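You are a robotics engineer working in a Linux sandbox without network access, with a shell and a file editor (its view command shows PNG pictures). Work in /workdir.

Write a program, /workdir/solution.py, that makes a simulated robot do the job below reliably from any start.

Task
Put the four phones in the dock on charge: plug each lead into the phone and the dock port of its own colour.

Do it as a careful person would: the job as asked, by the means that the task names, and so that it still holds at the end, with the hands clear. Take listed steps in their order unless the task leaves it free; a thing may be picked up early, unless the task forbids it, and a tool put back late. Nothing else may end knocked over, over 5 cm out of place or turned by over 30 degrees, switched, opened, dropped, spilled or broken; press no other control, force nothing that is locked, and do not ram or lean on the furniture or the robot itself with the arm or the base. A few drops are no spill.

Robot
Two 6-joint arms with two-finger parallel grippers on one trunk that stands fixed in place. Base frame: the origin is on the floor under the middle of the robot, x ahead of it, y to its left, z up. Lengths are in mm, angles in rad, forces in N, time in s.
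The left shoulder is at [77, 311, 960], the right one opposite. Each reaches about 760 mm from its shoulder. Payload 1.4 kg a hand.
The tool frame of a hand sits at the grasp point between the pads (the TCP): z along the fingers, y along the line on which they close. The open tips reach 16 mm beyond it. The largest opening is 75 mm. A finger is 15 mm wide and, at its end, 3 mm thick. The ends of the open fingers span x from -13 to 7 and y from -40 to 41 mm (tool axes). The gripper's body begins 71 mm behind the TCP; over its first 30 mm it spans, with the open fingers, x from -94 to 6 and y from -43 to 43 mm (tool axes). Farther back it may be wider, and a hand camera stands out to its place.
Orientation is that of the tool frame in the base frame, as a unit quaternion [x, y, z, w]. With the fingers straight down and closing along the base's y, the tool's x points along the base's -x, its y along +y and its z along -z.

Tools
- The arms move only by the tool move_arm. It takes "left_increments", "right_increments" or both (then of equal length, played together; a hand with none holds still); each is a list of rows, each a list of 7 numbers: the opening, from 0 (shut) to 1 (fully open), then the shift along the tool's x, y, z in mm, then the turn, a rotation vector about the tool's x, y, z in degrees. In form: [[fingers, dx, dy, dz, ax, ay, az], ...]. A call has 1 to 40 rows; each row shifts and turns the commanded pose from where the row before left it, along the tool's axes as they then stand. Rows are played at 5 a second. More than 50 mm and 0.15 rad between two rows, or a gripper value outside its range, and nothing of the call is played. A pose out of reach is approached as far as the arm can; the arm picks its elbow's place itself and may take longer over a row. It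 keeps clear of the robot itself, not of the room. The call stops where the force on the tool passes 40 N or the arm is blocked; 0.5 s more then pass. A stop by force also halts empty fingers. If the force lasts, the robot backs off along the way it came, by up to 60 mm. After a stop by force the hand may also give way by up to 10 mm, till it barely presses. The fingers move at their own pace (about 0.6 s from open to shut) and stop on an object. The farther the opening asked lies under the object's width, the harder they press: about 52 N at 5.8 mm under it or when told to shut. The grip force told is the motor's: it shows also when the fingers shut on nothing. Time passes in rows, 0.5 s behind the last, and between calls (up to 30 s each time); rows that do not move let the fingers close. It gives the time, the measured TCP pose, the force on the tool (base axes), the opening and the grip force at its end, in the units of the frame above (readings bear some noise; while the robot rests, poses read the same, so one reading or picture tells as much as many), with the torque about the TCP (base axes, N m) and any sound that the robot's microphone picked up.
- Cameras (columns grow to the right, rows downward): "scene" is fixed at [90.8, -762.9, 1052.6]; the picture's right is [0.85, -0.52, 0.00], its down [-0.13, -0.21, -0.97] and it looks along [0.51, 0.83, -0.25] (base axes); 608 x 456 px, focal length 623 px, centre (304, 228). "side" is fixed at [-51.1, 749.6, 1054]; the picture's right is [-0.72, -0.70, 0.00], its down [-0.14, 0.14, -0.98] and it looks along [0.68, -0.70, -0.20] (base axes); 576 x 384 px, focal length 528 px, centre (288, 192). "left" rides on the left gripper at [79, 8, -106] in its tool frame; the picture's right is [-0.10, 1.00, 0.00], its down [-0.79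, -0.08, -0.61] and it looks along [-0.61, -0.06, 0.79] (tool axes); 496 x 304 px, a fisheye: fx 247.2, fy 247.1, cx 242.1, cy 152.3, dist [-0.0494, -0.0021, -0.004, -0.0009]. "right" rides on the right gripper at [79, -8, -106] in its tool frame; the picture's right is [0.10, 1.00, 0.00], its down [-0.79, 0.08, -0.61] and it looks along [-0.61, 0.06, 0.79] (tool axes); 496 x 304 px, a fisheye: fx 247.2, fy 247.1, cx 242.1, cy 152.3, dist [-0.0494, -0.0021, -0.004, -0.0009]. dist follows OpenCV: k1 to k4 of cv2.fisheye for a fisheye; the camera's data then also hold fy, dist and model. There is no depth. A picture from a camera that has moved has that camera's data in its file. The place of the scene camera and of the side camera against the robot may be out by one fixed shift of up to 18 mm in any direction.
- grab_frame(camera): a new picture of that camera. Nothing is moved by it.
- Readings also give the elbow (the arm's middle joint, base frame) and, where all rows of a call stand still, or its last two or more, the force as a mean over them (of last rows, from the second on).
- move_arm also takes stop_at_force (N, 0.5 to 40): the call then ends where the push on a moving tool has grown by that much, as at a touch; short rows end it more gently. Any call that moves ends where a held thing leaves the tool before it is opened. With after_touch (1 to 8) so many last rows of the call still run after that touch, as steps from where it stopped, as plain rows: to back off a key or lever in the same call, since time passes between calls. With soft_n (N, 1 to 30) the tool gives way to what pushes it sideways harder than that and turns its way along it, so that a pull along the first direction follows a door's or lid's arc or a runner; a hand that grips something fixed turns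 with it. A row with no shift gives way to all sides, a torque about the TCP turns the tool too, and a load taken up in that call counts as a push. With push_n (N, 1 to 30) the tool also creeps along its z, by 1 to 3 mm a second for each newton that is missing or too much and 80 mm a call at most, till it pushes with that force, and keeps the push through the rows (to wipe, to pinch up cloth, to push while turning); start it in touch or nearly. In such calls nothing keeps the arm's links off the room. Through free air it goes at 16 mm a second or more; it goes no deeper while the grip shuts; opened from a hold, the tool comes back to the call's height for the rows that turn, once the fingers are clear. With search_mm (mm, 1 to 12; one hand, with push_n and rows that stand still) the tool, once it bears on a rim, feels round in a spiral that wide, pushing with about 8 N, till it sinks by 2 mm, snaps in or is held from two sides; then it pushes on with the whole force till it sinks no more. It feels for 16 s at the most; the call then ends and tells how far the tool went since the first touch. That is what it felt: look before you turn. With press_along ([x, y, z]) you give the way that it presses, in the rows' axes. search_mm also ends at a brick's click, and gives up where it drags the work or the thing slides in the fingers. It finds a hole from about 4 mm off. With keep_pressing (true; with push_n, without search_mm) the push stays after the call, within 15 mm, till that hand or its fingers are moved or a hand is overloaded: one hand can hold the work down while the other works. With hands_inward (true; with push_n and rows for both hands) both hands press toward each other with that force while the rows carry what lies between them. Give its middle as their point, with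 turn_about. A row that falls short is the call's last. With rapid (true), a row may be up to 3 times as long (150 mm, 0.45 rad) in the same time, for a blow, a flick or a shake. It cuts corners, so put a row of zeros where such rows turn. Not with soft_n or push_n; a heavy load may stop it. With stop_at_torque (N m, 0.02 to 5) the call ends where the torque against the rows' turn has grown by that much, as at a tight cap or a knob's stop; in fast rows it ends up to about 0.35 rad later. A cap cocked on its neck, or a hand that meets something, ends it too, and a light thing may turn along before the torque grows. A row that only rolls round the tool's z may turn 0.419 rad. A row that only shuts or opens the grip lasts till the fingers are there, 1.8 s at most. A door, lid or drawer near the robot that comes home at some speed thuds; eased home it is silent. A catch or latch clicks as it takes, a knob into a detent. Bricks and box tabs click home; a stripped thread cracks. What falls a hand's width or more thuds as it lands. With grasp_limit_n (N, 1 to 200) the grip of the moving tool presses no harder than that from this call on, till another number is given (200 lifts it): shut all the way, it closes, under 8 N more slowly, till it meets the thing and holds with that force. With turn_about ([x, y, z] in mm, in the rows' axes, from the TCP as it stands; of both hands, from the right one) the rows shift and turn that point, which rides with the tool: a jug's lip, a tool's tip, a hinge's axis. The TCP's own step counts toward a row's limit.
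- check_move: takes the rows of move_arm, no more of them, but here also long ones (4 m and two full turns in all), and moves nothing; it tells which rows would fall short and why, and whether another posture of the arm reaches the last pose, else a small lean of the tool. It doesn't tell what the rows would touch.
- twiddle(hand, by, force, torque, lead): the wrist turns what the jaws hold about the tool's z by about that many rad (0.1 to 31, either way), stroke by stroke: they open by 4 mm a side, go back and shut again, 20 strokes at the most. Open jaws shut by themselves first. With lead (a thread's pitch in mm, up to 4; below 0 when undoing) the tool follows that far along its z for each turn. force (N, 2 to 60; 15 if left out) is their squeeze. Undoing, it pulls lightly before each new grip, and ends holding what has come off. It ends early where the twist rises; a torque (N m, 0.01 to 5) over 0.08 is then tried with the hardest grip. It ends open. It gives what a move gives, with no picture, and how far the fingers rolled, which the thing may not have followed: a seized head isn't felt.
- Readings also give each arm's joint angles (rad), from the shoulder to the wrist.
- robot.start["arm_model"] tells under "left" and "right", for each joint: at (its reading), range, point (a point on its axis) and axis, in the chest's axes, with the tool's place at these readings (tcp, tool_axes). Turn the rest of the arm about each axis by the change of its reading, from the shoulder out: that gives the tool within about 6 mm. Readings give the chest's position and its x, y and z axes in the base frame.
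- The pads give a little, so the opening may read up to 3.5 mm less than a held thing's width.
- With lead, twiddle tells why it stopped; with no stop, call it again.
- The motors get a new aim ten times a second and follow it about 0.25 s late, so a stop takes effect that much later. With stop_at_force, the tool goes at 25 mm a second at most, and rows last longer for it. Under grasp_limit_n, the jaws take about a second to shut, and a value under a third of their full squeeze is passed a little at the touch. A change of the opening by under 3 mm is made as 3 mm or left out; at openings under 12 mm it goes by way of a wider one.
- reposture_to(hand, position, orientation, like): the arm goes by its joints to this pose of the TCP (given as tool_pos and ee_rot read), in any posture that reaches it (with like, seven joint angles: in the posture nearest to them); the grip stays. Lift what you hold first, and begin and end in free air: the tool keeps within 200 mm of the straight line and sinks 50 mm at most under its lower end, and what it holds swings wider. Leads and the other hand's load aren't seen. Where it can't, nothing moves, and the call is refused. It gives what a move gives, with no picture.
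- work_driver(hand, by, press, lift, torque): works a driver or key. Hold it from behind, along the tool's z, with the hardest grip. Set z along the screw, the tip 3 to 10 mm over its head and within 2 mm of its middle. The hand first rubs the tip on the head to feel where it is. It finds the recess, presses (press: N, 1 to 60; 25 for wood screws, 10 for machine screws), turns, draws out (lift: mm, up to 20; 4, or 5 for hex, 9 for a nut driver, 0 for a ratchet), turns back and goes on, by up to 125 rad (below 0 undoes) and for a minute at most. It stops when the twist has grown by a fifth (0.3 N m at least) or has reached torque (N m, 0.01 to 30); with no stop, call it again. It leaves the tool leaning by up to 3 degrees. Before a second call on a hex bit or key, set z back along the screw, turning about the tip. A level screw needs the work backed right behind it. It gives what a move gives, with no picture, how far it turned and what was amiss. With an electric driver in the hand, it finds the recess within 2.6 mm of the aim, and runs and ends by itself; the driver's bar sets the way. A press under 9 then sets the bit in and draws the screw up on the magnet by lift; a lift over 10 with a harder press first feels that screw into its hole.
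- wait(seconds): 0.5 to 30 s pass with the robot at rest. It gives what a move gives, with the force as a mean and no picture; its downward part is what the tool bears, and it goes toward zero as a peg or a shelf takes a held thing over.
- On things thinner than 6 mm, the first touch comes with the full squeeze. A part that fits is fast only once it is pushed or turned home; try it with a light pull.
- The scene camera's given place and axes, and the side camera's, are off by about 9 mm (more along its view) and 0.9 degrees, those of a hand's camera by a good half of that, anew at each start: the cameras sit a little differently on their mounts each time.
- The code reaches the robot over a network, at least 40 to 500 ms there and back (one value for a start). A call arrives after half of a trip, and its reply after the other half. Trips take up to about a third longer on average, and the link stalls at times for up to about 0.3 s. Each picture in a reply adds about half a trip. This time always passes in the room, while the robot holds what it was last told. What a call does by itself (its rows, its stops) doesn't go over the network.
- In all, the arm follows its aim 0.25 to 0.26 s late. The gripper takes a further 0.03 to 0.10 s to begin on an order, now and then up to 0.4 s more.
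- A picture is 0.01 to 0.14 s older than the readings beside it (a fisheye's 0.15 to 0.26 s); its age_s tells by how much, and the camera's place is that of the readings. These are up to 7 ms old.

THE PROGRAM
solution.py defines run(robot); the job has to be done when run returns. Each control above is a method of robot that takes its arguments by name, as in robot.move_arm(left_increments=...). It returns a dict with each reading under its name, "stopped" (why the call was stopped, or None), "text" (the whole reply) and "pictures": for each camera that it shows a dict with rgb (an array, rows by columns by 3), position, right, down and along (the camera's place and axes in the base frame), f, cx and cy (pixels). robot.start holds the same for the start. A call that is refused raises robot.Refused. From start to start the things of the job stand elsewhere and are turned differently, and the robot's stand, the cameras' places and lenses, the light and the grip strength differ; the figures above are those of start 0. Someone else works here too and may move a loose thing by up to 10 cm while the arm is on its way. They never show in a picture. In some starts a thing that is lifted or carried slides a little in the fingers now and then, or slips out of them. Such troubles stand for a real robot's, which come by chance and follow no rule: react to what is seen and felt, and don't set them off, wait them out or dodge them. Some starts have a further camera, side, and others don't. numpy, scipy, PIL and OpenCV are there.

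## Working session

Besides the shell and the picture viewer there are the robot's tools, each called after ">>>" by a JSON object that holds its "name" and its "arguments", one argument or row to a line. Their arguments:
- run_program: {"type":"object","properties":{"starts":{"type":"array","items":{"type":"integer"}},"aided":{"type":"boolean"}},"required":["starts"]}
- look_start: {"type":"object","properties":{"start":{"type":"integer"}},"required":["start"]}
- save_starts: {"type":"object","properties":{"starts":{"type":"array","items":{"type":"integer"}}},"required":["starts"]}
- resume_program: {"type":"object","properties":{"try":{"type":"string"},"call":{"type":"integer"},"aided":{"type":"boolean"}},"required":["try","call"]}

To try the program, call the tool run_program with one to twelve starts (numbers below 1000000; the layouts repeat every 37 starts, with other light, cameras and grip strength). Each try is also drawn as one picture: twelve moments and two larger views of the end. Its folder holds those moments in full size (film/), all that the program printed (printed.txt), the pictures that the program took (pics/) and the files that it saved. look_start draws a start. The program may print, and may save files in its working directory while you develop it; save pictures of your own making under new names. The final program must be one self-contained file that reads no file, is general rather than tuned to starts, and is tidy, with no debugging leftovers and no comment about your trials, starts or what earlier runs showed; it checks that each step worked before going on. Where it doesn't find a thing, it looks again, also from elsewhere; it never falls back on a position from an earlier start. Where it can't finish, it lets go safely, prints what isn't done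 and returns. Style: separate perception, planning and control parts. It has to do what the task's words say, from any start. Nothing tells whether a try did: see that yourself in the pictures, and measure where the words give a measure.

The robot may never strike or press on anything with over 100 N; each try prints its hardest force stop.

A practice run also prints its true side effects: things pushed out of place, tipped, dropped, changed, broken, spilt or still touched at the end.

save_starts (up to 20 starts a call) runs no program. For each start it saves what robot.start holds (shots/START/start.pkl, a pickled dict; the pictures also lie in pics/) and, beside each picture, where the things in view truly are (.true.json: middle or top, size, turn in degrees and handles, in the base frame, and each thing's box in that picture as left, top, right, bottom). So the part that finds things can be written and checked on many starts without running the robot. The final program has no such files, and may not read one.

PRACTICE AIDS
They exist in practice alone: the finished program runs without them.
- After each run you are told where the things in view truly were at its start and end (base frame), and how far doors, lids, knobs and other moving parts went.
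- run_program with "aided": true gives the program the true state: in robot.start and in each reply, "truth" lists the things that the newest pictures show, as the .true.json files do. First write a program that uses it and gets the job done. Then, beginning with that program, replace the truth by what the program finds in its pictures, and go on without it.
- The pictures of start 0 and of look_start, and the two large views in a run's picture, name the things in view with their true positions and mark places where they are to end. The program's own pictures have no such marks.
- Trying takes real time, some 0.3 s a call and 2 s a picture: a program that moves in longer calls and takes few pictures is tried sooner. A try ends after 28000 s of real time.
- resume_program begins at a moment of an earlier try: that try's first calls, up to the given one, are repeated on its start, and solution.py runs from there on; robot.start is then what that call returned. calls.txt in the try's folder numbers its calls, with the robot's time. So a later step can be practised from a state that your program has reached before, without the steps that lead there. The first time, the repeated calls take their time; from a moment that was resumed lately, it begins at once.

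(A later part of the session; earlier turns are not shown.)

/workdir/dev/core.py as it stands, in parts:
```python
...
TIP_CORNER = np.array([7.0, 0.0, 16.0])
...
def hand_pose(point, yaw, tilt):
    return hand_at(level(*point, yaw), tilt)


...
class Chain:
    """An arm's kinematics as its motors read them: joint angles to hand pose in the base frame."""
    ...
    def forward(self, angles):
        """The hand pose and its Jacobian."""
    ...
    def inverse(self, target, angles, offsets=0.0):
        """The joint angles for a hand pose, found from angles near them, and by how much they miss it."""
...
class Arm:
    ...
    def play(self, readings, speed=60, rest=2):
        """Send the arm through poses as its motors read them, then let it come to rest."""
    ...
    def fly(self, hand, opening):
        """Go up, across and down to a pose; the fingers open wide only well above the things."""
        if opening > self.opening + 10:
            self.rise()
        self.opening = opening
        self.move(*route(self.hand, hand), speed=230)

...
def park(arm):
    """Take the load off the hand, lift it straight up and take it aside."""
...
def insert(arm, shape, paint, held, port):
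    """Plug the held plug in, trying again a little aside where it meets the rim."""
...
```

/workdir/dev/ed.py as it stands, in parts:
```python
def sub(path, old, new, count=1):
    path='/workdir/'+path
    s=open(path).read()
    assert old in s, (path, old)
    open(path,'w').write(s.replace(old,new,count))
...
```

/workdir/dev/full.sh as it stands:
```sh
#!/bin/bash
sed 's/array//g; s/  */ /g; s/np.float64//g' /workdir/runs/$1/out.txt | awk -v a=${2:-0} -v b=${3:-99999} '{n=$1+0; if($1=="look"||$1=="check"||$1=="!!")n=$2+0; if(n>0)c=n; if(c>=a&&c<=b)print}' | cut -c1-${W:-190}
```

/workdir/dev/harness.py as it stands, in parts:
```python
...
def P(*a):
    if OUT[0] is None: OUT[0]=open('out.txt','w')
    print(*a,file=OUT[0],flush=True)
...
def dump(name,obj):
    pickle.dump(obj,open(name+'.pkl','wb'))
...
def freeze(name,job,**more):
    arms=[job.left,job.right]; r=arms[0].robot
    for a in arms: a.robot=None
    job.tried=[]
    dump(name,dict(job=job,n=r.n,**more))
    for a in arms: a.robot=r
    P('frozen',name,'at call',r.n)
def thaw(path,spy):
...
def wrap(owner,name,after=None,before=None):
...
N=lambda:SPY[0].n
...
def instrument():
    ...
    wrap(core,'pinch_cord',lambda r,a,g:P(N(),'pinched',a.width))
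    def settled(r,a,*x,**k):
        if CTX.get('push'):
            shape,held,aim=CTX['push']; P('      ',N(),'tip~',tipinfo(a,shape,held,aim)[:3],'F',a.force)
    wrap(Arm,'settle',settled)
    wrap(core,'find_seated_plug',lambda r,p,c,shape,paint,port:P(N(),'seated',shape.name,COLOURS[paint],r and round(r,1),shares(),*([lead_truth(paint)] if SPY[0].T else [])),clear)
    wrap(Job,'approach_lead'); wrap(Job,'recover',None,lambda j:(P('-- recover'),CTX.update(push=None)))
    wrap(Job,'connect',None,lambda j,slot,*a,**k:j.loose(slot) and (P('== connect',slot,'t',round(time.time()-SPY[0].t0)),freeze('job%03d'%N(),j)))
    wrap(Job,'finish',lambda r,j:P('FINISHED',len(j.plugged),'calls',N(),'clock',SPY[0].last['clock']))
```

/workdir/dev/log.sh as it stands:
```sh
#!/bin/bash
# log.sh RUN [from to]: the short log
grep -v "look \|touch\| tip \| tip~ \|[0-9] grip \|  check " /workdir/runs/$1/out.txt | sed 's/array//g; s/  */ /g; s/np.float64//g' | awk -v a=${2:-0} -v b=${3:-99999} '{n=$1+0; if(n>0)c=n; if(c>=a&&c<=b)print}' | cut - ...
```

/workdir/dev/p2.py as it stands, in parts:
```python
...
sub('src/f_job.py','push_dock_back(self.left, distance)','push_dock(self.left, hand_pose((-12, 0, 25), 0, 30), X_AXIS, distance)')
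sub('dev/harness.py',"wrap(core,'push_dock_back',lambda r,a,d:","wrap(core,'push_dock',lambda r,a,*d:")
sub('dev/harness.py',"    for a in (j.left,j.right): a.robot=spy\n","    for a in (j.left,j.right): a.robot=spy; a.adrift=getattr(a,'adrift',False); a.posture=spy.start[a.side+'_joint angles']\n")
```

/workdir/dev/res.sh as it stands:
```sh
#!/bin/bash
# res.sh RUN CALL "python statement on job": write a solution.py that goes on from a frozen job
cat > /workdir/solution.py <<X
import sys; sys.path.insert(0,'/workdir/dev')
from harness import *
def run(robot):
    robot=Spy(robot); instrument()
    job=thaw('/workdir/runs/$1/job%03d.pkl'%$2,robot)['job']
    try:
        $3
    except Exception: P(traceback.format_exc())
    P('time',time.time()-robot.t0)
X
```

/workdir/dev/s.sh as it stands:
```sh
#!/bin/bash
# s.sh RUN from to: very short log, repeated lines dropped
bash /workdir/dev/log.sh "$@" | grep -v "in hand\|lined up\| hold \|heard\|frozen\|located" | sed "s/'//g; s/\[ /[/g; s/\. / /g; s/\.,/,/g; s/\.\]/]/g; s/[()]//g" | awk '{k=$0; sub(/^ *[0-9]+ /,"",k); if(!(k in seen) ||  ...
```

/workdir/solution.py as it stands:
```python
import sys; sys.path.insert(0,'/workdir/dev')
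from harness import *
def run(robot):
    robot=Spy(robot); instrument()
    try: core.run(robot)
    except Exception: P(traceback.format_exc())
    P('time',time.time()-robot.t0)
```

```bash
cd /workdir; W=175 bash dev/full.sh 053_start65 418 486 | grep -v "check\|plugs" ; echo; W=175 bash dev/full.sh 053_start65 608 700 | grep -v "check\|plugs"
```

```text
 418 grip [-42. 232. 0. 34. -30. -0.] 30.0
 426 touch [-42.5 233.8 1. 31.8 -30.4 -0. ] aim [-42.2 233. ] [-3.9 -2. 16.4]
 !! 428 stopped in row 1 (left hand): the force on the tool passed its limit at 40 N (the readings are from after the stop); the commanded pose is now the measured one []
428 TROUBLE in close_on the left arm was held up
-- recover
 432 heard: thud
 443 grip [-47. 225. 0. 33. -30. 0.] 30.0
 450 touch [-46.2 228.2 2. 31.5 -30.4 -0.2] aim [-46. 226.7] [ 0.7 -1.4 -1.3]
452 picked wide w 14.7 [-0.5 -1.1 0.4] (0.89, 0.89)
 453 carry [([-28., 239., 22.]), ([-23., 205., 22.]), ([-23., 205., 22.])]
461 hold [ 66.1 -3.2 50.1 46. -20.9 0. ] [-1.7 -3.1 22.8]
 462 in hand [-0.2 -0.3 0. ] (([-35., 206., 23.]), 0, 90)
 466 lined up [-2.3 -0.2 0.1 0.1 -0.2 -0. ] (100, 0.87) [-2.5 0.8 1.4] (([-25., 165., 22.]), 0, 90)
 468 tip~ [-0.8 -0.3 -0.6] F [-0.8 0.4 1.2]
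 470 tip~ [-1.3 -0.3 -0.4] F [ 0.6 1.3 -1.6]
 472 tip [ 3.2 0.1 -0.9 -0.5 -0.5 0. ] F [-4.7 -0.2 -2.6] (([-22., 166., 22.]), 0, 90)
 474 tip [ 6.3 -1.4 -1.1 -0.3 -0.1 -0.5] F [-6.2 -1.8 -8.7] (([-19., 165., 22.]), 0, 90)
 476 tip [ 6.5 -1.4 -1.3 -0.1 0.3 -0.6] F [-9.5 -1. -4.8] (([-19., 165., 22.]), 0, 89)
 478 tip [ 6.9 -1.5 -1.4 -0.2 0.4 -0.6] F [-12.9 0.6 -6. ] (([-19., 165., 22.]), 0, 89)
 480 tip [ 6.9 -1.5 -1.4 -0.1 0.3 -0.5] F [-9.6 -1.2 -7.7] (([-19., 165., 22.]), 0, 89)
 look 482 left [-16. 160. 18. 1. -33. -1.] [ 7. -5.9 -0.3 0. -0.2 -0.7] (82, 0.84)
 482 tip [14.5 -3.4 0.9 1. -2.6 -0.3] F [ -6.4 -0.1 -19.8] (([-17., 163., 24.]), 3, 85)
 483 pushed False [-1.3 0.3 6.1] (([-18., 163., 28.]), 3, 74)
 look 485 left [-53. 200. 17. 2. -30. -0.] [ 7.3 -5.8 -2.7 -0.2 -0. -0.9] (103, 0.85)
 485 in hand None (([-51., 201., 19.]), 2, 70)
485 TROUBLE in examine_plug the plug does not show between the fingers

608 picked wide w 14.7 [ 1.1 -1.1 0.3] (1.0, 1.0)
 609 carry [([-52., 252., 22.]), ([-23., 205., 22.]), ([-23., 205., 22.])]
 look 613 right [ 66. -2. 68. 49. -22. 0.] [ 4.7 0.6 0.6 -1.1 -0.3 -2.5] (64, 0.64)
617 hold [ 65.5 -4.1 45.5 45.9 -20.6 -0.1] [-3.3 -4.1 25.1]
 618 in hand [-0.1 -0.1 0. ] (([-37., 204., 21.]), 1, 92)
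 628 lined up [-1.4 -0.1 -0.7 -0.1 -0.2 -0. ] (97, 0.84) [ 2.8 -0.1 -2.5] (([-25., 165., 22.]), 0, 92)
 630 tip~ [ 0.7 1.2 -0.3] F [ 0.2 -1.1 1. ]
 631 tip~ [ 2. -0.3 0.2] F [-1.3 0.4 1. ]
 632 tip~ [ 2.8 -0.1 0.2] F [-1.6 -0.6 2.1]
 634 tip~ [ 2.6 0. -1.5] F [-1. 0.4 -0.9]
 636 tip [ 4.5 -0.2 -1.5 -0.1 -0.2 -0.6] F [-3.7 0.7 -8.7] (([-21., 165., 22.]), 0, 91)
 638 tip [ 4.4 -0. -1.5 0.2 -0. -0. ] F [-1.9 0.7 -8.1] (([-21., 165., 22.]), 1, 91)
 640 tip [ 4.9 -0.6 -1.4 0.1 0. -0.2] F [-8. 0.6 -4.7] (([-20., 165., 22.]), 0, 91)
 642 tip [ 6.4 -1.1 -1.5 0. 0.1 -0.3] F [-10.2 -0.1 -7.4] (([-19., 164., 22.]), 0, 91)
 644 tip [ 8.9 -1.4 -1.3 -0. -0. -0.6] F [-13.6 -0.3 -11.1] (([-20., 163., 22.]), 1, 90)
 look 646 left [ -3. 166. 23. -1. -34. 1.] [0. 0. 0. 0. 0. 0.] None
 646 tip [28.4 2.2 6.9 0.1 -3.5 0.5] F [ -7.5 0.7 -19.2] (([-15., 163., 26.]), 3, 82)
 647 pushed True [-4.9 1.3 15. ] (([-17., 162., 24.]), 5, 83)
 look 659 left [ -8. 164. 116. -0. 15. 0.] [0. 0. 0. 0. 0. 0.] None
 look 660 left [ -8. 164. 116. -0. 15. 0.] [0. 0. 0. 0. 0. 0.] None
660 TROUBLE in sight_dock the dock is not where it was
 look 663 left [ -9. 194. 116. 0. 5. 0.] [0. 0. 0. 0. 0. 0.] None
 look 664 left [-31. 186. 113. 3. 5. -1.] [21.7 -8. 4.7 0.9 0.4 -3.2] (171, 0.78)
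664 seated wide yellow 2.6 (0.15, 0.75) {'wide': (([-17., 162., 23.]), 5, 88), 'slim': (([-18., 122., 51.]), 1, 91)}
667 seated wide yellow 2.1 (0.55, 0.9) {'wide': (([-17., 162., 23.]), 5, 88), 'slim': (([-18., 122., 51.]), 1, 91)}
 look 670 right [ 50. -1. 72. 47. -35. 0.] [0. 0. 0. 0. 0. 0.] None
674 hold [ 45.3 -4.8 45.3 48. -33.2 -0.3] [-2. -2.5 28.7]
 look 676 left [-28. 164. 82. -0. -23. 1.] [ 6.8 -4. -4.4 -0.4 -0.1 -0.5] (188, 0.7)
 683 tip~ [ 6.8 -0.4 -0.4] F [-0.9 1.2 3.8]
 685 tip [ 5.4 0.4 -0.4 0.3 0.3 0.2] F [-3.9 -0.6 -1.4] (([-18., 163., 23.]), 0, 88)
 687 tip [ 5.1 0.6 -0.1 0.1 -0.2 -0. ] F [-5.3 0.2 -4.4] (([-17., 163., 23.]), 0, 88)
 688 heard: snap
 689 pushed True [-1.7 1.4 6.5] (([-16., 164., 23.]), -1, 88)
```

```bash
cd /workdir; cat > dev/pushstat.py <<'E'
import re,glob,sys,numpy as np
np.set_printoptions(precision=1,suppress=True,linewidth=200)
num=lambda s:[float(x) for x in re.findall(r'-?\d+\.?\d*',s)]
rows=[]
for pre in sys.argv[1:]:
  for f in sorted(glob.glob(f'/workdir/runs/{pre}*/out.txt')):
    seq=[];snap=False;lined=None
    for l in open(f):
        if 'lined up' in l: seq=[];snap=False
        if ' tip [' in l:
            m=re.search(r'tip \[(.*?)\] F \[(.*?)\]',l); seq.append(num(m[1])+num(m[2]))
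        if 'snap' in l: snap=True
        if ' pushed ' in l and 'dock' not in l:
            m=re.search(r'\(array\(\[(.*?)\]\), (.*?), (.*?)\)',l)
            t=num(m[1]) if m else [0,0,0]
            rows.append((f.split('/')[-2],int(l.split()[0]),'True' in l,snap,t,np.array(seq))); seq=[];snap=False
print(len(rows),'pushes; no snap',sum(not r[3] for r in rows))
for shape,z in (('wide',22),('slim',51)):
  for y in ((164,82,-82,-164) if z==22 else (123,41,-41,-123)):
    R=[r for r in rows if abs(r[4][1]-y)<15 and abs(r[4][2]-z)<12 and len(r[5])]
    S=[r[5] for r in R if r[3]]
    print(shape,y,len(R),'fail',sum(not r[3] for r in R),'steps',np.bincount([len(s) for s in S]),'tip yz',np.mean([s[-1,1:3] for s in S],0),np.std([s[-1,1:3] for s in S],0),'F last',np.mean([s[-1,6:] for s in S],0),np.std([s[-1,6:] for s in S],0))
for r in rows:
    if not r[3] or len(r[5])>5:
        s=r[5]; print(r[0],r[1],r[2],r[3],r[4],'\n    x',s[:,0] if len(s) else '','z',s[:,2] if len(s) else '','\n    Fx',s[:,6] if len(s) else '','Fz',s[:,8] if len(s) else '')
E
python3 dev/pushstat.py 036 041 053
```

```text
296 pushes; no snap 14
wide 164 42 fail 7 steps [ 0  1  1  7 11 12  3] tip yz [-0.4 -0.3] [0.4 0.4] F last [-14.4  -0.1  -1.7] [3.2 2.  2.8]
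wide 82 35 fail 1 steps [ 0  0  3 13 13  3  2] tip yz [0.2 0.1] [0.2 0.3] F last [-15.1  -0.   -0.8] [2.2 1.8 2.1]
wide -82 35 fail 0 steps [ 0  0 12 12  8  2  1] tip yz [0.1 0.3] [0.2 0.3] F last [-14.3   1.   -0.3] [2.7 1.9 1.9]
wide -164 37 fail 2 steps [ 0  0  5 13 13  3  1] tip yz [ 0.3 -0.1] [0.8 0.3] F last [-14.3   1.1  -1.3] [2.2 2.1 1.9]
slim 123 38 fail 2 steps [ 0  0  6 20 10] tip yz [0.1 0.5] [0.3 0.5] F last [-13.8  -0.4   1.1] [2.1 1.3 3.1]
slim 41 37 fail 1 steps [ 0  0  4 24  8] tip yz [0.1 0.3] [0.3 0.4] F last [-14.2  -0.9   0.2] [2.6 1.5 1.8]
slim -41 35 fail 0 steps [ 0  0 12 21  2] tip yz [-0.   0.2] [0.6 0.4] F last [-13.5   1.6   0.3] [2.3 2.2 1.5]
slim -123 35 fail 0 steps [ 0  1 12 19  2  0  1] tip yz [-0.2  0.4] [0.4 0.3] F last [-14.8   0.1   1.5] [2.2 1.8 2.8]
036_start41 244 False False [-19.0, 83.0, 19.0] 
    x [-4.1 -4. ] z [-0.9 -1.4] 
    Fx [-19.4 -22.6] Fz [0.3 1.1]
036_start41 281 False False [-22.0, 81.0, 18.0] 
    x  z  
    Fx  Fz 
036_start46 490 False False [-25.0, -165.0, 21.0] 
    x [2.4 2.1 1.8 1.9 1.8] z [-0.8 -0.6 -0.5 -0.6 -0.3] 
    Fx [ -3.2 -13.4 -14.7 -14.7 -18.8] Fz [-0.5  1.5  1.2  1.4  0.2]
036_start48 270 True True [-13.0, 163.0, 22.0] 
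    x [ 3.7  3.9  3.9  4.1  6.3 10. ] z [ 0.7  0.5  0.3 -0.1 -1.2 -0.9] 
    Fx [ -5.1 -13.6 -14.7 -14.7  -8.3 -16. ] Fz [  1.6   1.7   0.3  -3.3  -8.8 -10. ]
036_start49 308 True False [-13.0, 165.0, 22.0] 
    x [ 4.2  5.8  6.1  6.1  8.5 10.1 10.   9.9  9.9  8.2 10.3 10.6] z [-0.5 -0.5 -0.5 -0.4 -0.3 -0.3 -0.3 -0.8  0.  -1.   0.4  0.1] 
    Fx [ -7.1 -10.8 -16.2 -13.  -13.8 -16.  -17.2 -24.6 -18.7 -28.2 -18.1 -16.3] Fz [ 4.6 -3.1 -1.3  0.5 -8.2 -7.3  0.   5.5  3.6  4.1  1.  -9.1]
041_start51 321 True True [-15.0, 82.0, 24.0] 
    x [3.1 3.6 4.  5.1 6.  6.3] z [-0.1 -0.   0.   0.  -0.   0.1] 
    Fx [ -6.8  -9.3  -7.7 -10.2 -15.8 -18. ] Fz [-2.5 -4.9 -6.7 -6.7 -6.3 -5. ]
041_start51 444 False False [-44.0, 157.0, 17.0] 
    x [ 2.7  3.1  2.7  2.5  4.1  6.8 18. ] z [-0.3 -0.3 -0.2 -0.  -0.1  1.3  5.4] 
    Fx [ -2.5  -8.4  -9.3 -10.7 -10.7 -11.3 -15.9] Fz [ -3.6  -2.7  -8.   -8.7  -9.8 -15.8 -10.4]
041_start51 530 True False [-21.0, 161.0, 29.0] 
    x [ 3.3  3.   2.8  5.   7.5 12.2 10. ] z [-0.9 -0.7 -0.6 -0.7 -0.4  3.2  7.2] 
    Fx [ -2.4  -8.   -6.3  -8.4 -11.4 -11.  -14.3] Fz [ -8.3  -6.   -5.5  -6.1 -15.1 -17.2 -13.3]
041_start51 648 True True [-14.0, 163.0, 23.0] 
    x [3.8 3.9 4.7 5.1 5.5 5. ] z [-0.3 -0.1 -0.  -0.   0.2  0.3] 
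    Fx [ -7.8  -9.4 -11.6 -13.4 -15.9 -16.9] Fz [-3.1 -4.8 -2.6 -1.5 -2.4 -1.5]
041_start53 343 True True [-14.0, -82.0, 21.0] 
    x [1.6 3.7 4.3 6.8 6.5 6.6] z [0.4 0.4 0.5 0.5 0.5 0.5] 
    Fx [ -4.7 -15.7 -17.8 -20.9 -20.6 -20.7] Fz [ 1.7  0.9 -0.5 -0.4  1.3  0.1]
041_start57 529 True True [-13.0, -165.0, 22.0] 
    x [3.7 5.6 7.2 6.9 7.8 8.2] z [-0.2 -0.6 -0.7 -0.6 -0.6 -0.7] 
    Fx [ -6.8  -5.7 -14.  -14.8 -16.  -19. ] Fz [-1.2 -2.2 -5.5 -3.4 -1.9 -2.5]
041_start59 960 True False [-23.0, 120.0, 50.0] 
    x [6.8 7.  7.  7.1 7.1 7.1 7.6] z [0.2 0.2 0.3 0.5 0.7 0.2 2.1] 
    Fx [ -3.7 -13.6  -9.7 -16.6 -15.4 -10.8 -19.8] Fz [ 0.6  1.8 -0.6 -2.3 -1.4 -1.  -3. ]
041_start59 1063 True False [-15.0, 121.0, 50.0] 
    x [4.8 5.2 5.4 5.4 5.5 5.5] z [1.7 1.8 1.9 1.9 1.9 1.9] 
    Fx [ -6.9 -14.4 -16.8 -18.3  -9.3 -16.3] Fz [-0.4  2.8  1.6  1.9  2.7 -0.2]
041_start60 661 True False [-14.0, 41.0, 51.0] 
    x [8.4 8.3 8.5 8.5 8.5 8.6 8.6] z [-0.1 -0.   0.7  1.   0.4  0.4 -0. ] 
    Fx [ -5.7  -0.1 -20.  -21.  -13.5 -17.5 -21.8] Fz [-0.6 -2.2 -1.4 -2.1 -0.2 -2.2 -0.7]
041_start62 312 True False [10.0, 171.0, 23.0] 
    x [ 2.6  4.6  5.3  6.  11.7 35.9] z [ 0.3  0.3  0.2 -0.  -0.5  7.1] 
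    Fx [ -6.3 -13.6 -15.6 -12.5  -2.   -6.2] Fz [  1.9   2.6   0.5   1.4 -16.3 -16.5]
053_start65 483 False False [-18.0, 163.0, 28.0] 
    x [ 3.2  6.3  6.5  6.9  6.9 14.5] z [-0.9 -1.1 -1.3 -1.4 -1.4  0.9] 
    Fx [ -4.7  -6.2  -9.5 -12.9  -9.6  -6.4] Fz [ -2.6  -8.7  -4.8  -6.   -7.7 -19.8]
053_start65 564 False False [-17.0, 164.0, 28.0] 
    x [ 5.2  6.   5.4  5.3  7.8 16.7] z [-1.3 -1.2 -1.1 -1.1 -1.   2.2] 
    Fx [ -2.4  -7.6  -8.8  -8.3 -12.3 -11. ] Fz [ -1.9 -10.8 -11.   -8.   -9.9 -14.9]
053_start65 647 True False [-17.0, 162.0, 24.0] 
    x [ 4.5  4.4  4.9  6.4  8.9 28.4] z [-1.5 -1.5 -1.4 -1.5 -1.3  6.9] 
    Fx [ -3.7  -1.9  -8.  -10.2 -13.6  -7.5] Fz [ -8.7  -8.1  -4.7  -7.4 -11.1 -19.2]
053_start67 151 True True [-13.0, 83.0, 22.0] 
    x [1.6 2.8 4.1 4.6 5.  5.3] z [-0.2 -0.3 -0.3 -0.3 -0.3 -0.2] 
    Fx [ -1.7  -9.9 -12.4 -14.  -15.  -13.9] Fz [-3.2 -2.7 -6.2 -3.8 -3.  -0.9]
053_start67 266 True True [-13.0, 165.0, 22.0] 
    x [3.2 5.1 6.  6.5 6.4 7. ] z [-0.4 -0.6 -0.7 -0.9 -0.8 -0.8] 
    Fx [ -5.7  -8.8 -12.8 -14.1 -11.3 -17.8] Fz [ 1.6  0.7 -0.9 -3.7 -5.  -4.8]
053_start73 608 False False [-24.0, -166.0, 23.0] 
    x [3.1 3.1 3.  3.  3.1] z [-0.6  0.1  0.4  0.3  0.3] 
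    Fx [ -5.5 -12.9 -15.1 -14.3 -18.1] Fz [-2.1 -0.4 -1.7  1.6 -1. ]
053_start73 684 True True [-15.0, -123.0, 51.0] 
    x [2.7 3.8 4.5 4.4 4.5 4.6] z [1.6 2.  2.1 2.9 2.2 1.4] 
    Fx [ -7.4 -11.4 -15.  -17.3 -20.7 -18.8] Fz [-0.3 -0.9 -1.7 -1.9  0.  -1.5]
```

```bash
cd /workdir; ls runs/053_start65/job*; python3 - <<'E'
import sys; sys.path.insert(0,'dev')
from ed import *
sub('dev/harness.py',"    wrap(Job,'finish',","    wrap(Job,'advance',None,lambda j,*a,**k:freeze('job%03d'%N(),j))\n    wrap(Job,'finish',")
sub('dev/harness.py',"    job.tried=[]\n    dump(name,dict(job=job,n=r.n,**more))\n    for a in arms: a.robot=r\n    P('frozen',name,'at call',r.n)","    tried,job.tried=job.tried,[]\n    dump(name,dict(job=job,n=r.n,**more))\n    job.tried=tried\n    for a in arms: a.robot=r\n    P('frozen',name,'at call',r.n)")
E
cat dev/ed.py; bash dev/res.sh 053_start65 50 "import x17; x17.verbose(); job.connect(0)"
```

```text
runs/053_start65/job050.pkl
runs/053_start65/job206.pkl
runs/053_start65/job701.pkl
runs/053_start65/job815.pkl
runs/053_start65/job960.pkl
def sub(path, old, new, count=1):
    path='/workdir/'+path
    s=open(path).read()
    assert old in s, (path, old)
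    open(path,'w').write(s.replace(old,new,count))
def between(path, a, b, new):
    path='/workdir/'+path
    s=open(path).read(); i=s.index(a); j=s.index(b,i) if b else len(s)
    open(path,'w').write(s[:i]+new+s[j:])
```

>>> {"name": "resume_program", "arguments": {
  "try": "053_start65",
  "call": 50,
  "aided": true
}}

```text
start 65: the program ran to its end; ended at 291 s after 150 calls; force stops 0; side effects: none; picture: runs/054_start65/film.png
truly, at the start (base frame, mm): yellow lead middle [320.0, 437.0, 723.0]; wide yellow plug middle [408.0, 446.0, 724.0], turned -98.0 degrees; slim yellow plug middle [402.0, 404.0, 725.0], turned -98.0 degrees; purple lead middle [413.0, 392.0, 722.0]; wide purple plug middle [500.0, 400.0, 724.0], turned -99.0 degrees; slim purple plug middle [494.0, 359.0, 724.0], turned -99.0 degrees; green lead middle [371.0, -162.0, 722.0]; wide green plug middle [452.0, -128.0, 724.0], turned -81.0 degrees; slim green plug middle [459.0, -169.0, 724.0], turned -81.0 degrees; orange lead middle [392.0, -263.0, 722.0]; wide orange plug middle [474.0, -230.0, 724.0], turned -82.0 degrees; slim orange plug middle [480.0, -271.0, 724.0], turned -82.0 degrees; yellow phone middle [447.0, 231.0, 771.0], turned -89.0 degrees; purple phone middle [448.0, 149.0, 771.0], turned -89.0 degrees; green phone middle [449.0, 67.0, 771.0], turned -89.0 degrees; charging dock middle [452.0, 108.0, 748.0], turned -89.0 degrees
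truly, at the end (base frame, mm): yellow lead middle [281.0, 250.0, 741.0]; wide yellow plug middle [365.0, 271.0, 741.0], turned -90.0 degrees; slim yellow plug middle [365.0, 231.0, 771.0], turned -90.0 degrees; purple lead middle [417.0, 388.0, 724.0]; wide purple plug middle [509.0, 399.0, 724.0], turned -94.0 degrees; slim purple plug middle [494.0, 358.0, 724.0], turned -95.0 degrees; green lead middle [371.0, -162.0, 722.0]; wide green plug middle [452.0, -128.0, 724.0], turned -81.0 degrees; slim green plug middle [459.0, -169.0, 724.0], turned -81.0 degrees; orange lead middle [392.0, -263.0, 722.0]; wide orange plug middle [474.0, -230.0, 724.0], turned -82.0 degrees; slim orange plug middle [480.0, -271.0, 724.0], turned -82.0 degrees; yellow phone middle [448.0, 231.0, 771.0], turned -90.0 degrees; purple phone middle [449.0, 150.0, 771.0], turned -89.0 degrees; charging dock middle [452.0, 108.0, 748.0], turned -89.0 degrees; green phone middle [449.0, 67.0, 771.0], turned -89.0 degrees
truly, parts that move: curing lamp key slides from 0 (shut) to 2 (open) mm: -0 at the start, -0 to -0 on the way, -0 at the end
```

```bash
cd /workdir; W=200 bash dev/full.sh 054_start65 105 150 | grep -v "check\|plugs"
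```

```text
 105 tip [3.7 0.2 1.8 0.1 0.2 0.4] F [-15.5 0.1 -0.9] (([-16., 124., 53.]), 0, 88)
 106 heard: snap
PRESS left 106 F [18.1 0. -1.1] felt [-15.8 -2. -1.5] 
 goal-q0 [ -4.7 9.6 2.5 -18.4 -7.3 -2.8] q-q0 [-5.7 5.3 -7.6 -7.3 -2.2 -3.7] rep-q [ 0. -1.2 0.8 1.5 -0.5 -0.3] lag [-1.8 -0.9 -5.2 14.3 -4.4 -3.8] 
 K(aim-q-lag) [-1.1 -1.7 -4.5 -4.3 0.8 -0. ] felt tq [-1.8 -3.1 -6.9 -3.6 1. -0. ] q [ 0.3 0.2 2.5 -0.1 1.7 0.2]
 107 pushed True [-3.4 0.7 12.5] (([-13., 123., 51.]), 0, 89)
119 seated slim yellow -0.7 (0.95, 0.95) {'wide': (([-22., 306., 4.]), 46, 90), 'slim': (([-13., 123., 51.]), 0, 90)}
frozen job119 at call 119
 122 plan grip wide fussy None
 123 plan shift wide fussy None
 126 plan pull wide fussy None
 127 grip [-29. 299. 0. 50. -30. 0.] 30.0
 135 touch [-29.3 299.2 2.6 44.7 -29.9 0.4] aim [-28.4 298.5] [-4.8 -2.7 16. ]
 look 136 left [-29. 299. 3. 45. -30. 0.] [0. 0. 0. 0. 0. 0.] None
 141 touch [-32.3 297.8 3. 47.5 -30.1 0.3] aim [-31.7 296.6] [-4.4 -1.9 11.4]
 look 142 left [-32. 298. 3. 47. -30. 0.] [0. 0. 0. 0. 0. 0.] None
 147 touch [-32.4 295.3 3. 48.7 -30. -0.1] aim [-32.8 294.8] [-3.8 -1.2 9.7]
 look 148 left [-32. 295. 3. 49. -30. -0.] [0. 0. 0. 0. 0. 0.] None
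149 picked wide w 14.7 [-1.6 -1. -0. ] (0.66, 0.71)
 150 carry [([-16., 309., 22.]), ([-23., 205., 22.]), ([-23., 205., 22.])]
PRESS right 156 F [0. 0. 0.] felt [-2.2 -2.8 4.9] 
 goal-q0 [ 0.3 6.4 52. -60.4 0.5 2.3] q-q0 [ 0.5 2.1 53. -52.5 1.2 0.3] rep-q [-0.8 2.3 -2.7 1.8 -2.1 -0.7] lag [ 1.5 -3.2 13.3 -10.1 2.7 -1.1] 
 K(aim-q-lag) [-0.1 1.3 -0.3 -0.1 -0. 0. ] felt tq [ 0.2 2.1 0.5 -0.6 -0. -0. ] q [ 0.8 1.2 0.7 0.9 1.6 -0. ]
PRESS right 157 F [ -0. -0. -11.5] felt [-2.7 -4.1 17.5] 
 goal-q0 [-0.2 4.3 -0.9 -7.9 -0.7 1.7] q-q0 [ 2.8 0.9 9.1 -5.7 5.4 -0.1] rep-q [ 0.4 -0.6 0.3 0.5 -0.4 1.4] lag [ 1.5 -3.2 13.3 -10.1 2.7 -1.1] 
 K(aim-q-lag) [-0.8 7.3 0.4 0.5 -0.1 0. ] felt tq [ 0.5 8.8 4. -0.3 -0.1 0. ] q [ 0.8 1.2 0.7 0.9 1.6 -0. ]
PRESS right 158 F [ -0. -0. -23.] felt [-2.9 -2.9 26.5] 
 goal-q0 [-3. 4.6 -7.6 -5.8 -6. 1.8] q-q0 [-2. 1.7 18.7 -7.3 -1.4 -0.1] rep-q [ 0.4 2.8 -6.4 4.8 -0.1 -0.6] lag [ 1.5 -3.2 13.3 -10.1 2.7 -1.1] 
 K(aim-q-lag) [-0.3 13.3 -1.1 1.1 -0.1 0. ] felt tq [-0.1 13.8 6.8 0.3 0. -0. ] q [ 0.8 1.2 0.7 0.8 1.6 -0. ]
```

```bash
cd /workdir; W=200 bash dev/full.sh 054_start65 159 250 | grep -v "check\|plugs"
```

```text
 159 in hand [0. 0.1 0. ] (([-30., 207., 19.]), 1, 90)
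 174 lined up [-3.4 0.2 -0.7 0.2 0. -0. ] (111, 0.82) [-5.5 -0.7 4.9] (([-21., 166., 20.]), 0, 94)
 176 tip~ [-3. 0.1 -0.8] F [-7.5 -2.1 5.6]
PRESS left 177 F [6. 0. 0.] felt [-14.9 -2.7 7.4] 
 goal-q0 [-4.8 6.2 -9.1 -6.3 -5.4 0.3] q-q0 [ -4.8 5.8 -16.3 9.9 -7.1 1.2] rep-q [-0.4 -1.7 1.3 -0.5 -1.7 -0.7] lag [ -4.3 2.6 -5.6 -58.6 36.5 -7.8] 
 K(aim-q-lag) [-0.2 -1.2 -0.7 -1.7 0.2 -0. ] felt tq [-1.3 -0.8 -5. -2.5 0.7 -0.1] q [ 0.1 0.3 2.6 -0.3 1.6 0.1]
 178 tip [-0.2 -1.1 -1.4 -0.3 0.7 -0. ] F [-14.9 -2.7 7.4] (([-19., 165., 20.]), 0, 94)
PRESS left 179 F [10. 0. 0.] felt [-17. -1.7 -0.2] 
 goal-q0 [ -2.4 -3.5 4.8 -12.5 2.8 1.6] q-q0 [-5.2 -0.6 -1.2 -9.3 -9.3 -3. ] rep-q [-0.2 0.9 -0.5 1.8 0.6 0.3] lag [ -4.3 2.6 -5.6 -58.6 36.5 -7.8] 
 K(aim-q-lag) [ 0.4 -3.1 -2.9 -2.5 0.4 0. ] felt tq [-1.1 -3.6 -7.8 -4. 0.7 -0. ] q [ 0.1 0.3 2.6 -0.3 1.6 0.1]
 180 tip [ 1.4 -1.1 -1.1 -0.3 0.4 -0.4] F [-17. -1.7 -0.2] (([-17., 165., 20.]), 0, 94)
PRESS left 181 F [13. 0. 0.] felt [-14.2 -2.6 -5.7] 
 goal-q0 [ 2.2 -1.9 0.6 -4.9 10.4 2.5] q-q0 [-0.6 -0. -6.8 8.7 0. 1.5] rep-q [ 0.3 -1.1 1.3 -3. 2.6 0.7] lag [ -4.3 2.6 -5.6 -58.6 36.5 -7.8] 
 K(aim-q-lag) [ 0.3 -3.4 -3.9 -3.4 0.4 0. ] felt tq [-1.3 -4.6 -7.6 -3.8 0.9 -0.1] q [ 0.1 0.3 2.6 -0.3 1.6 0.1]
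 182 tip [ 1.3 -0.9 -0.9 -0.2 0.7 -0.3] F [-14.2 -2.6 -5.7] (([-17., 165., 21.]), 0, 94)
PRESS left 183 F [15. 0. -2.5] felt [-15.7 -3.3 -6.6] 
 goal-q0 [ 1.8 -1.3 6.8 -17.7 8.7 0.6] q-q0 [-0.8 -0.6 0.7 -2. -0.7 -2.7] rep-q [ 1.1 -0.4 0.6 -0.9 1.3 1.4] lag [ -4.3 2.6 -5.6 -58.6 36.5 -7.8] 
 K(aim-q-lag) [ 0.2 -2.7 -4.6 -3.6 0.4 0. ] felt tq [-1.5 -5.1 -8.4 -4.2 1. -0.1] q [ 0.1 0.3 2.6 -0.3 1.6 0.1]
 184 tip [ 1.2 -0.8 -0.9 -0.2 0.7 -0.4] F [-15.7 -3.3 -6.6] (([-17., 165., 21.]), 0, 94)
PRESS left 185 F [17. 0. -5.6] felt [-18.5 -2.1 -2.7] 
 goal-q0 [ 2.7 -1.2 5.4 -15.1 9.8 1.7] q-q0 [ 1.9 1.3 -3.2 2.2 2.3 -0.8] rep-q [-0.7 0.3 -0.1 -0.1 -1. -0.7] lag [ -4.3 2.6 -5.6 -58.6 36.5 -7.8] 
 K(aim-q-lag) [-0.4 -2.7 -4.1 -3.8 0.4 0. ] felt tq [-1.3 -4.6 -9. -4.6 0.8 -0. ] q [ 0.1 0.3 2.6 -0.3 1.6 0.1]
 186 tip [ 1.2 -0.7 -0.6 -0.3 0.8 -0.2] F [-18.5 -2.1 -2.7] (([-16., 165., 21.]), 0, 94)
 187 heard: snap
PRESS left 187 F [19. 0. -6.3] felt [-12.9 -4. -5.6] 
 goal-q0 [ 1.5 0. 7.2 -19.7 7.5 3.3] q-q0 [ -0.2 7.6 -4.1 -15.9 2.9 -1.3] rep-q [-0.5 -0.3 2. -1.2 0. 0.5] lag [ -4.3 2.6 -5.6 -58.6 36.5 -7.8] 
 K(aim-q-lag) [-0.2 -4.5 -4.1 -4. 0.4 0. ] felt tq [-1.7 -4.7 -7.3 -3.9 1. -0.1] q [ 0.1 0.3 2.6 -0.3 1.6 0.1]
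 188 pushed True [-13.3 -2.2 17.3] (([-12., 164., 20.]), 0, 97)
200 seated wide yellow 0.4 (1.0, 1.0) {'wide': (([-12., 164., 21.]), -1, 93), 'slim': (([-13., 124., 51.]), -1, 91)}
time 161.53453469276428
```

```bash
cd /workdir; bash dev/res.sh 053_start65 206 "import x17; x17.verbose(); job.connect(0)"
```

```text
(no output)
```

>>> {"name": "resume_program", "arguments": {
  "try": "053_start65",
  "call": 206,
  "aided": true
}}

```text
start 65: the program ran to its end; ended at 767 s after 290 calls; force stops 0; side effects: none; picture: runs/055_start65/film.png
truly, at the start (base frame, mm): yellow lead middle [320.0, 437.0, 723.0]; wide yellow plug middle [408.0, 446.0, 724.0], turned -98.0 degrees; slim yellow plug middle [402.0, 404.0, 725.0], turned -98.0 degrees; purple lead middle [413.0, 392.0, 722.0]; wide purple plug middle [500.0, 400.0, 724.0], turned -99.0 degrees; slim purple plug middle [494.0, 359.0, 724.0], turned -99.0 degrees; green lead middle [371.0, -162.0, 722.0]; wide green plug middle [452.0, -128.0, 724.0], turned -81.0 degrees; slim green plug middle [459.0, -169.0, 724.0], turned -81.0 degrees; orange lead middle [392.0, -263.0, 722.0]; wide orange plug middle [474.0, -230.0, 724.0], turned -82.0 degrees; slim orange plug middle [480.0, -271.0, 724.0], turned -82.0 degrees; yellow phone middle [447.0, 231.0, 771.0], turned -89.0 degrees; purple phone middle [448.0, 149.0, 771.0], turned -89.0 degrees; green phone middle [449.0, 67.0, 771.0], turned -89.0 degrees; charging dock middle [452.0, 108.0, 748.0], turned -89.0 degrees
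truly, at the end (base frame, mm): yellow lead middle [295.0, 257.0, 745.0]; wide yellow plug middle [380.0, 277.0, 743.0], turned -89.0 degrees; slim yellow plug middle [379.0, 236.0, 771.0], turned -92.0 degrees; purple lead middle [303.0, 205.0, 751.0]; wide purple plug middle [365.0, 189.0, 732.0], turned -131.0 degrees; slim purple plug middle [376.0, 156.0, 770.0], turned -92.0 degrees; green lead middle [371.0, -162.0, 722.0]; wide green plug middle [452.0, -128.0, 724.0], turned -81.0 degrees; slim green plug middle [459.0, -169.0, 724.0], turned -81.0 degrees; orange lead middle [392.0, -263.0, 722.0]; wide orange plug middle [474.0, -230.0, 724.0], turned -82.0 degrees; slim orange plug middle [480.0, -271.0, 724.0], turned -82.0 degrees; yellow phone middle [462.0, 233.0, 771.0], turned -92.0 degrees; purple phone middle [459.0, 153.0, 771.0], turned -92.0 degrees; charging dock middle [460.0, 110.0, 748.0], turned -92.0 degrees; green phone middle [454.0, 69.0, 771.0], turned -92.0 degrees
truly, parts that move: curing lamp key slides from 0 (shut) to 2 (open) mm: -0 at the start, -0 to -0 on the way, -0 at the end
Setback: the plug is not between the fingers.
```

```bash
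cd /workdir; bash dev/s.sh 055_start65 206 700 | grep -v "PRESS\|goal\|K.aim\|plugs" | cut -c1-170; grep -n "pushed\|lined" runs/055_start65/out.txt | cut -c1-60
```

```text
206 takers llllrrrr
 218 plan grip slim fussy None
 222 plan shift slim fussy [-54 62 4 -91 -17 18] 22.0 [-63 89 4 -60 -17 18]
236 picked slim w 13.4 [1.5 -1.1 0.2] 0.64, 0.64
244 put down [-63.4 88.5 4.1 -60.4 -17.2 17.8]
 250 plan shift slim fussy None
 253 plan pull slim fussy [-80 106 0 -35 -18 0] 16.0 [-59 170 0 -35 -18 0]
262 pinched 2.6
270 put down [-59 170 0 -35.2 -18 0 ]
275 seated slim purple 2.2 0.91, 1.0 {wide: [-19, 112, 7], -47, 78, slim: [-15, 42, 50], -1, 94}
278 seated slim purple 1.5 0.94, 0.94 {wide: [-19, 112, 7], -47, 78, slim: [-15, 42, 50], -1, 94}
281 seated slim purple 2.1 1.0, 1.0 {wide: [-19, 112, 7], -47, 78, slim: [-15, 42, 50], -1, 94}
 Kaim-q-lag [0.4 -2.2 5.3 -0.2 -0 -0 ] felt tq [-0.5 -0.9 -1.3 -0.9 0.2 0 ] q [0.5 0.9 1.2 0.9 1.7 0.5]
 Kaim-q-lag [0.8 2.6 5.1 -0.1 0.1 -0 ] felt tq [-0.1 6.7 3.8 0.2 0.1 -0 ] q [0.5 0.9 1.2 0.8 1.7 0.5]
 Kaim-q-lag [1.1 8.1 5.3 -0.2 0.2 0 ] felt tq [-0.5 10.8 5.4 -0.3 0.4 -0 ] q [0.5 0.9 1.2 0.8 1.7 0.5]
 Kaim-q-lag [-0.3 -2.2 0.9 -1.6 0.4 -0 ] felt tq [-1.1 0.1 -1.5 -1.3 0.6 -0 ] q [0.4 0.5 2 0.4 1.6 0.4]
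 Kaim-q-lag [-1.5 -2.6 -1.5 -2.4 0.7 -0.1] felt tq [-1.9 -0.8 -2.7 -1.9 0.9 -0 ] q [0.4 0.5 2 0.4 1.6 0.4]
 Kaim-q-lag [-2 -1.6 -4.1 -3.1 1.1 -0 ] felt tq [-2.7 -2.4 -5.8 -3.5 1.3 0 ] q [0.4 0.5 2 0.4 1.6 0.4]
 Kaim-q-lag [-1.9 -2.9 -3.3 -3.7 1.3 -0 ] felt tq [-3 -3 -6 -3.4 1.5 -0 ] q [0.4 0.5 2 0.4 1.6 0.4]
 Kaim-q-lag [-2.7 -3.3 -4.2 -4.1 1.4 -0 ] felt tq [-3.1 -3.4 -6.2 -3.5 1.6 -0 ] q [0.4 0.5 2 0.4 1.6 0.4]
 Kaim-q-lag [-2.6 -3.6 -4.2 -4.6 1.6 -0.1] felt tq [-2.9 -3.3 -6 -3.5 1.6 -0 ] q [0.4 0.5 2 0.4 1.6 0.4]
 Kaim-q-lag [-3.1 -3.7 -5.6 -5.4 1.8 -0 ] felt tq [-3.8 -4.2 -8.4 -5 2 -0.1] q [0.4 0.5 2 0.4 1.6 0.4]
 312 pushed True [-2.5 1.8 3.9] [-14, 41, 50], 1, 94
324 seated slim purple 0.1 1.0, 1.0 {wide: [-21, 108, 7], -42, 78, slim: [-14, 41, 50], 0, 93}
327 seated wide purple None 0.08, 0.21 {wide: [-21, 108, 7], -42, 78, slim: [-14, 41, 50], 0, 93}
330 seated wide purple None 0.0, 0.21 {wide: [-21, 108, 7], -42, 78, slim: [-14, 41, 50], 0, 93}
333 seated wide purple None 0.0, 0.15 {wide: [-21, 108, 7], -42, 78, slim: [-14, 41, 50], 0, 93}
355 TROUBLE in pick_up the plug is not between the fingers
-- recover
392 picked slim w 11.7 [-4 -1 -0.1] 0.48, 0.82
 393 carry [[-29, 144, 22], [-21, 123, 22], [-21, 123, 33]]
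 Kaim-q-lag [0.2 2 -3.6 0.1 -0 0 ] felt tq [-0.1 2.2 1.7 0.8 0 -0.1] q [0.7 1.2 0.7 1.1 1.7 0.6]
 Kaim-q-lag [0.3 3.8 3.7 -0.1 0.1 0 ] felt tq [0 8 4.6 0.7 0.1 -0.1] q [0.7 1.2 0.7 1.1 1.7 0.6]
 Kaim-q-lag [0.5 12 -0.9 -0.1 0.3 0 ] felt tq [-0.1 13.9 6.9 -0.3 0.4 -0 ] q [0.7 1.2 0.7 1.1 1.7 0.6]
 Kaim-q-lag [-0 0.1 -2.9 -1.4 0.3 0 ] felt tq [-0.4 1.2 -2.9 -1.9 0.1 0 ] q [0.3 0.2 2.5 -0.1 1.7 0.2]
 Kaim-q-lag [-0.5 -1.6 -5.3 -2 0.4 0 ] felt tq [-0.3 -1.5 -4 -2.3 0.2 0.1] q [0.3 0.2 2.5 -0.1 1.7 0.2]
 416 pushed True [-10.1 -0.4 18.6] [-14, 122, 51], 0, 90
428 seated slim yellow -0.9 0.68, 0.68 {wide: [-12, 261, 4], 34, 90, slim: [-14, 122, 51], 0, 90}
443 picked wide w 14.7 [-0.5 -1.2 0.5] 0.8, 0.8
 445 carry [[1, 269, 22], [1, 269, 22], [-38, 250, 22], [-38, 205, 22], [-23, 205, 22], [-23, 205, 22]]
 Kaim-q-lag [-0.4 0.8 1.7 -0.1 -0 -0 ] felt tq [0.4 4.4 3.7 2.1 -0.1 0 ] q [0.8 1.2 0.7 0.9 1.6 -0 ]
 Kaim-q-lag [-0.1 6.2 3 0.5 -0 -0 ] felt tq [-0.8 9.1 5 0.8 0.2 -0.1] q [0.8 1.2 0.7 0.9 1.6 -0 ]
 Kaim-q-lag [-0.2 11.3 4.7 1 -0.1 -0 ] felt tq [-0.3 13.7 7 0.5 0.1 0 ] q [0.8 1.2 0.7 0.9 1.6 -0 ]
 Kaim-q-lag [-1 -0 -2.5 -1.5 0.1 -0.1] felt tq [0 -2.1 -1.7 -0.9 0 0 ] q [0.1 0.3 2.6 -0.3 1.6 0.1]
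 Kaim-q-lag [-1.4 -2.5 -3.1 -2.8 0.2 -0 ] felt tq [-0.3 -3.4 -4.6 -2.4 0.2 0 ] q [0.1 0.3 2.6 -0.3 1.6 0.1]
 Kaim-q-lag [-0.4 -3.4 -4.2 -3.4 0.3 -0 ] felt tq [-0.7 -4.5 -6.2 -3.1 0.4 -0.1] q [0.1 0.3 2.6 -0.3 1.6 0.1]
 Kaim-q-lag [0.2 -2.4 -3.7 -3.8 0.4 -0.1] felt tq [-0.9 -5.2 -7.5 -3.8 0.6 -0.1] q [0.1 0.3 2.6 -0.3 1.6 0.1]
 Kaim-q-lag [-0.6 -2.6 -6.2 -4.3 0.5 -0.1] felt tq [-0.3 -4.8 -8 -4.1 0.3 0 ] q [0.1 0.3 2.6 -0.3 1.6 0.1]
 Kaim-q-lag [-1 -2.7 -7.9 -4.9 0.5 -0 ] felt tq [-0.6 -6.5 -9.3 -4.7 0.4 -0 ] q [0.1 0.3 2.6 -0.3 1.6 0.1]
 Kaim-q-lag [-0.1 -6.6 -4.7 -4.8 0.3 0 ] felt tq [0.2 -8.9 -7.1 -3.8 0.2 0.1] q [0.1 0.3 2.6 -0.4 1.6 0.1]
 484 pushed True [-10.7 0.8 18.5] [-14, 163, 23], 3, 87
496 seated wide yellow -0.3 0.65, 0.92 {wide: [-14, 164, 23], 3, 88, slim: [-13, 123, 51], 0, 91}
time 305.0330719947815
68:   312 pushed True [-2.5  1.8  3.9] (array([-14.,  41.,  
103:   408 lined up [-2.7 -0.   0.5 -0.   0.1  0.2] (219, 0.
114:   416 pushed True [-10.1  -0.4  18.6] (array([-14., 122
135:   461 lined up [-1.4 -0.1 -0.2  0.1  0.  -0.2] (104, 0.
170:   484 pushed True [-10.7   0.8  18.5] (array([-14., 163
```

```bash
cd /workdir; cat > dev/x19.py <<'E'
from harness import *
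def felt(a):
    r=a.robot.last; J=a.chain.forward(a.angles)[1]
    return -J.T@np.r_[a.force,1000*np.array(r[a.side+'_ft_torque'])+np.cross(a.read[:3,:3]@-TIP_CORNER,a.force)]/1000
def go(job):
    for a,pts in ((job.left,[(-45,164,70),(-45,0,70),(100,250,70)]),(job.right,[(-45,-164,70),(100,-250,70)])):
        for p in pts:
            a.fly(hand_pose(p,0,30),0); base=a.chain.inverse(a.command,a.angles)[0]
            P(a.side,p,a.angles)
            res=[]
            for s in (1,-1,1,-1):
                for k in (0.5,1):
                    d=s*k*np.array([.03,.03,.03,.08,.08,.08])
                    a.play([a.chain.forward(base+d)[0]])
                res.append(np.r_[felt(a),Chain.STIFFNESS*(base+d-a.angles)/1000])
            res=np.array(res)
            with np.printoptions(precision=2):
                P('  half',(res[0]+res[2]-res[1]-res[3])/4,'\n  mean',res.mean(0))
        park(a)
E
bash dev/res.sh 053_start65 50 "import x19; x19.go(job)"
```

```text
(no output)
```

>>> {"name": "resume_program", "arguments": {
  "try": "053_start65",
  "call": 50,
  "aided": true
}}

```text
start 65: the program ran to its end; ended at 71 s after 3 calls; force stops 0; side effects: none; picture: runs/056_start65/film.png
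truly, at the start (base frame, mm): yellow lead middle [320.0, 437.0, 723.0]; wide yellow plug middle [408.0, 446.0, 724.0], turned -98.0 degrees; slim yellow plug middle [402.0, 404.0, 725.0], turned -98.0 degrees; purple lead middle [413.0, 392.0, 722.0]; wide purple plug middle [500.0, 400.0, 724.0], turned -99.0 degrees; slim purple plug middle [494.0, 359.0, 724.0], turned -99.0 degrees; green lead middle [371.0, -162.0, 722.0]; wide green plug middle [452.0, -128.0, 724.0], turned -81.0 degrees; slim green plug middle [459.0, -169.0, 724.0], turned -81.0 degrees; orange lead middle [392.0, -263.0, 722.0]; wide orange plug middle [474.0, -230.0, 724.0], turned -82.0 degrees; slim orange plug middle [480.0, -271.0, 724.0], turned -82.0 degrees; yellow phone middle [447.0, 231.0, 771.0], turned -89.0 degrees; purple phone middle [448.0, 149.0, 771.0], turned -89.0 degrees; green phone middle [449.0, 67.0, 771.0], turned -89.0 degrees; charging dock middle [452.0, 108.0, 748.0], turned -89.0 degrees
truly, at the end (base frame, mm): yellow lead middle [320.0, 437.0, 723.0]; wide yellow plug middle [408.0, 446.0, 724.0], turned -98.0 degrees; slim yellow plug middle [402.0, 404.0, 725.0], turned -98.0 degrees; purple lead middle [413.0, 392.0, 722.0]; wide purple plug middle [500.0, 400.0, 724.0], turned -99.0 degrees; slim purple plug middle [494.0, 359.0, 724.0], turned -99.0 degrees; green lead middle [371.0, -162.0, 722.0]; wide green plug middle [452.0, -128.0, 724.0], turned -81.0 degrees; slim green plug middle [459.0, -169.0, 724.0], turned -81.0 degrees; orange lead middle [392.0, -263.0, 722.0]; wide orange plug middle [474.0, -230.0, 724.0], turned -82.0 degrees; slim orange plug middle [480.0, -271.0, 724.0], turned -82.0 degrees; yellow phone middle [447.0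, 231.0, 771.0], turned -89.0 degrees; purple phone middle [448.0, 149.0, 771.0], turned -89.0 degrees; charging dock middle [452.0, 108.0, 748.0], turned -89.0 degrees; green phone middle [449.0, 67.0, 771.0], turned -89.0 degrees
truly, parts that move: curing lamp key slides from 0 (shut) to 2 (open) mm: -0 at the start, -0 to -0 on the way, -0 at the end
```

```bash
cd /workdir; cat runs/056_start65/out.txt; ls runs/053_start71/job* runs/053_start99/job*
```

```text
left (-45, 164, 70) [ 0.1  0.   2.6 -0.   1.6  0.1]
   !! 53 None ["left hand out of reach, approached as far as the arm can: row 2 (row 2: the arm would meet the robot's body; short by 4.0 mm and 0.017 rad)"]
Traceback (most recent call last):
  File "solution.py", line 7, in run
    import x19; x19.go(job)
                ~~~~~~^^^^^
  File "/workdir/dev/x19.py", line 14, in go
    a.play([a.chain.forward(base+d)[0]])
    ~~~~~~^^^^^^^^^^^^^^^^^^^^^^^^^^^^^^
  File "/workdir/dev/core.py", line 1195, in play
    raise Trouble(f"the {self.side} arm was held up")
core.Trouble: the left arm was held up

time 1.7231636047363281
runs/053_start71/job050.pkl
runs/053_start71/job182.pkl
runs/053_start71/job316.pkl
runs/053_start71/job435.pkl
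runs/053_start99/job050.pkl
runs/053_start99/job171.pkl
runs/053_start99/job288.pkl
runs/053_start99/job407.pkl
runs/053_start99/job458.pkl
runs/053_start99/job507.pkl
```

```bash
cd /workdir; sed -i 's/(-45,164,70),(-45,0,70)/(-15,164,75),(-30,0,75)/' dev/x19.py; bash dev/res.sh 053_start65 50 "import x19; x19.go(job)"
```

```text
(no output)
```

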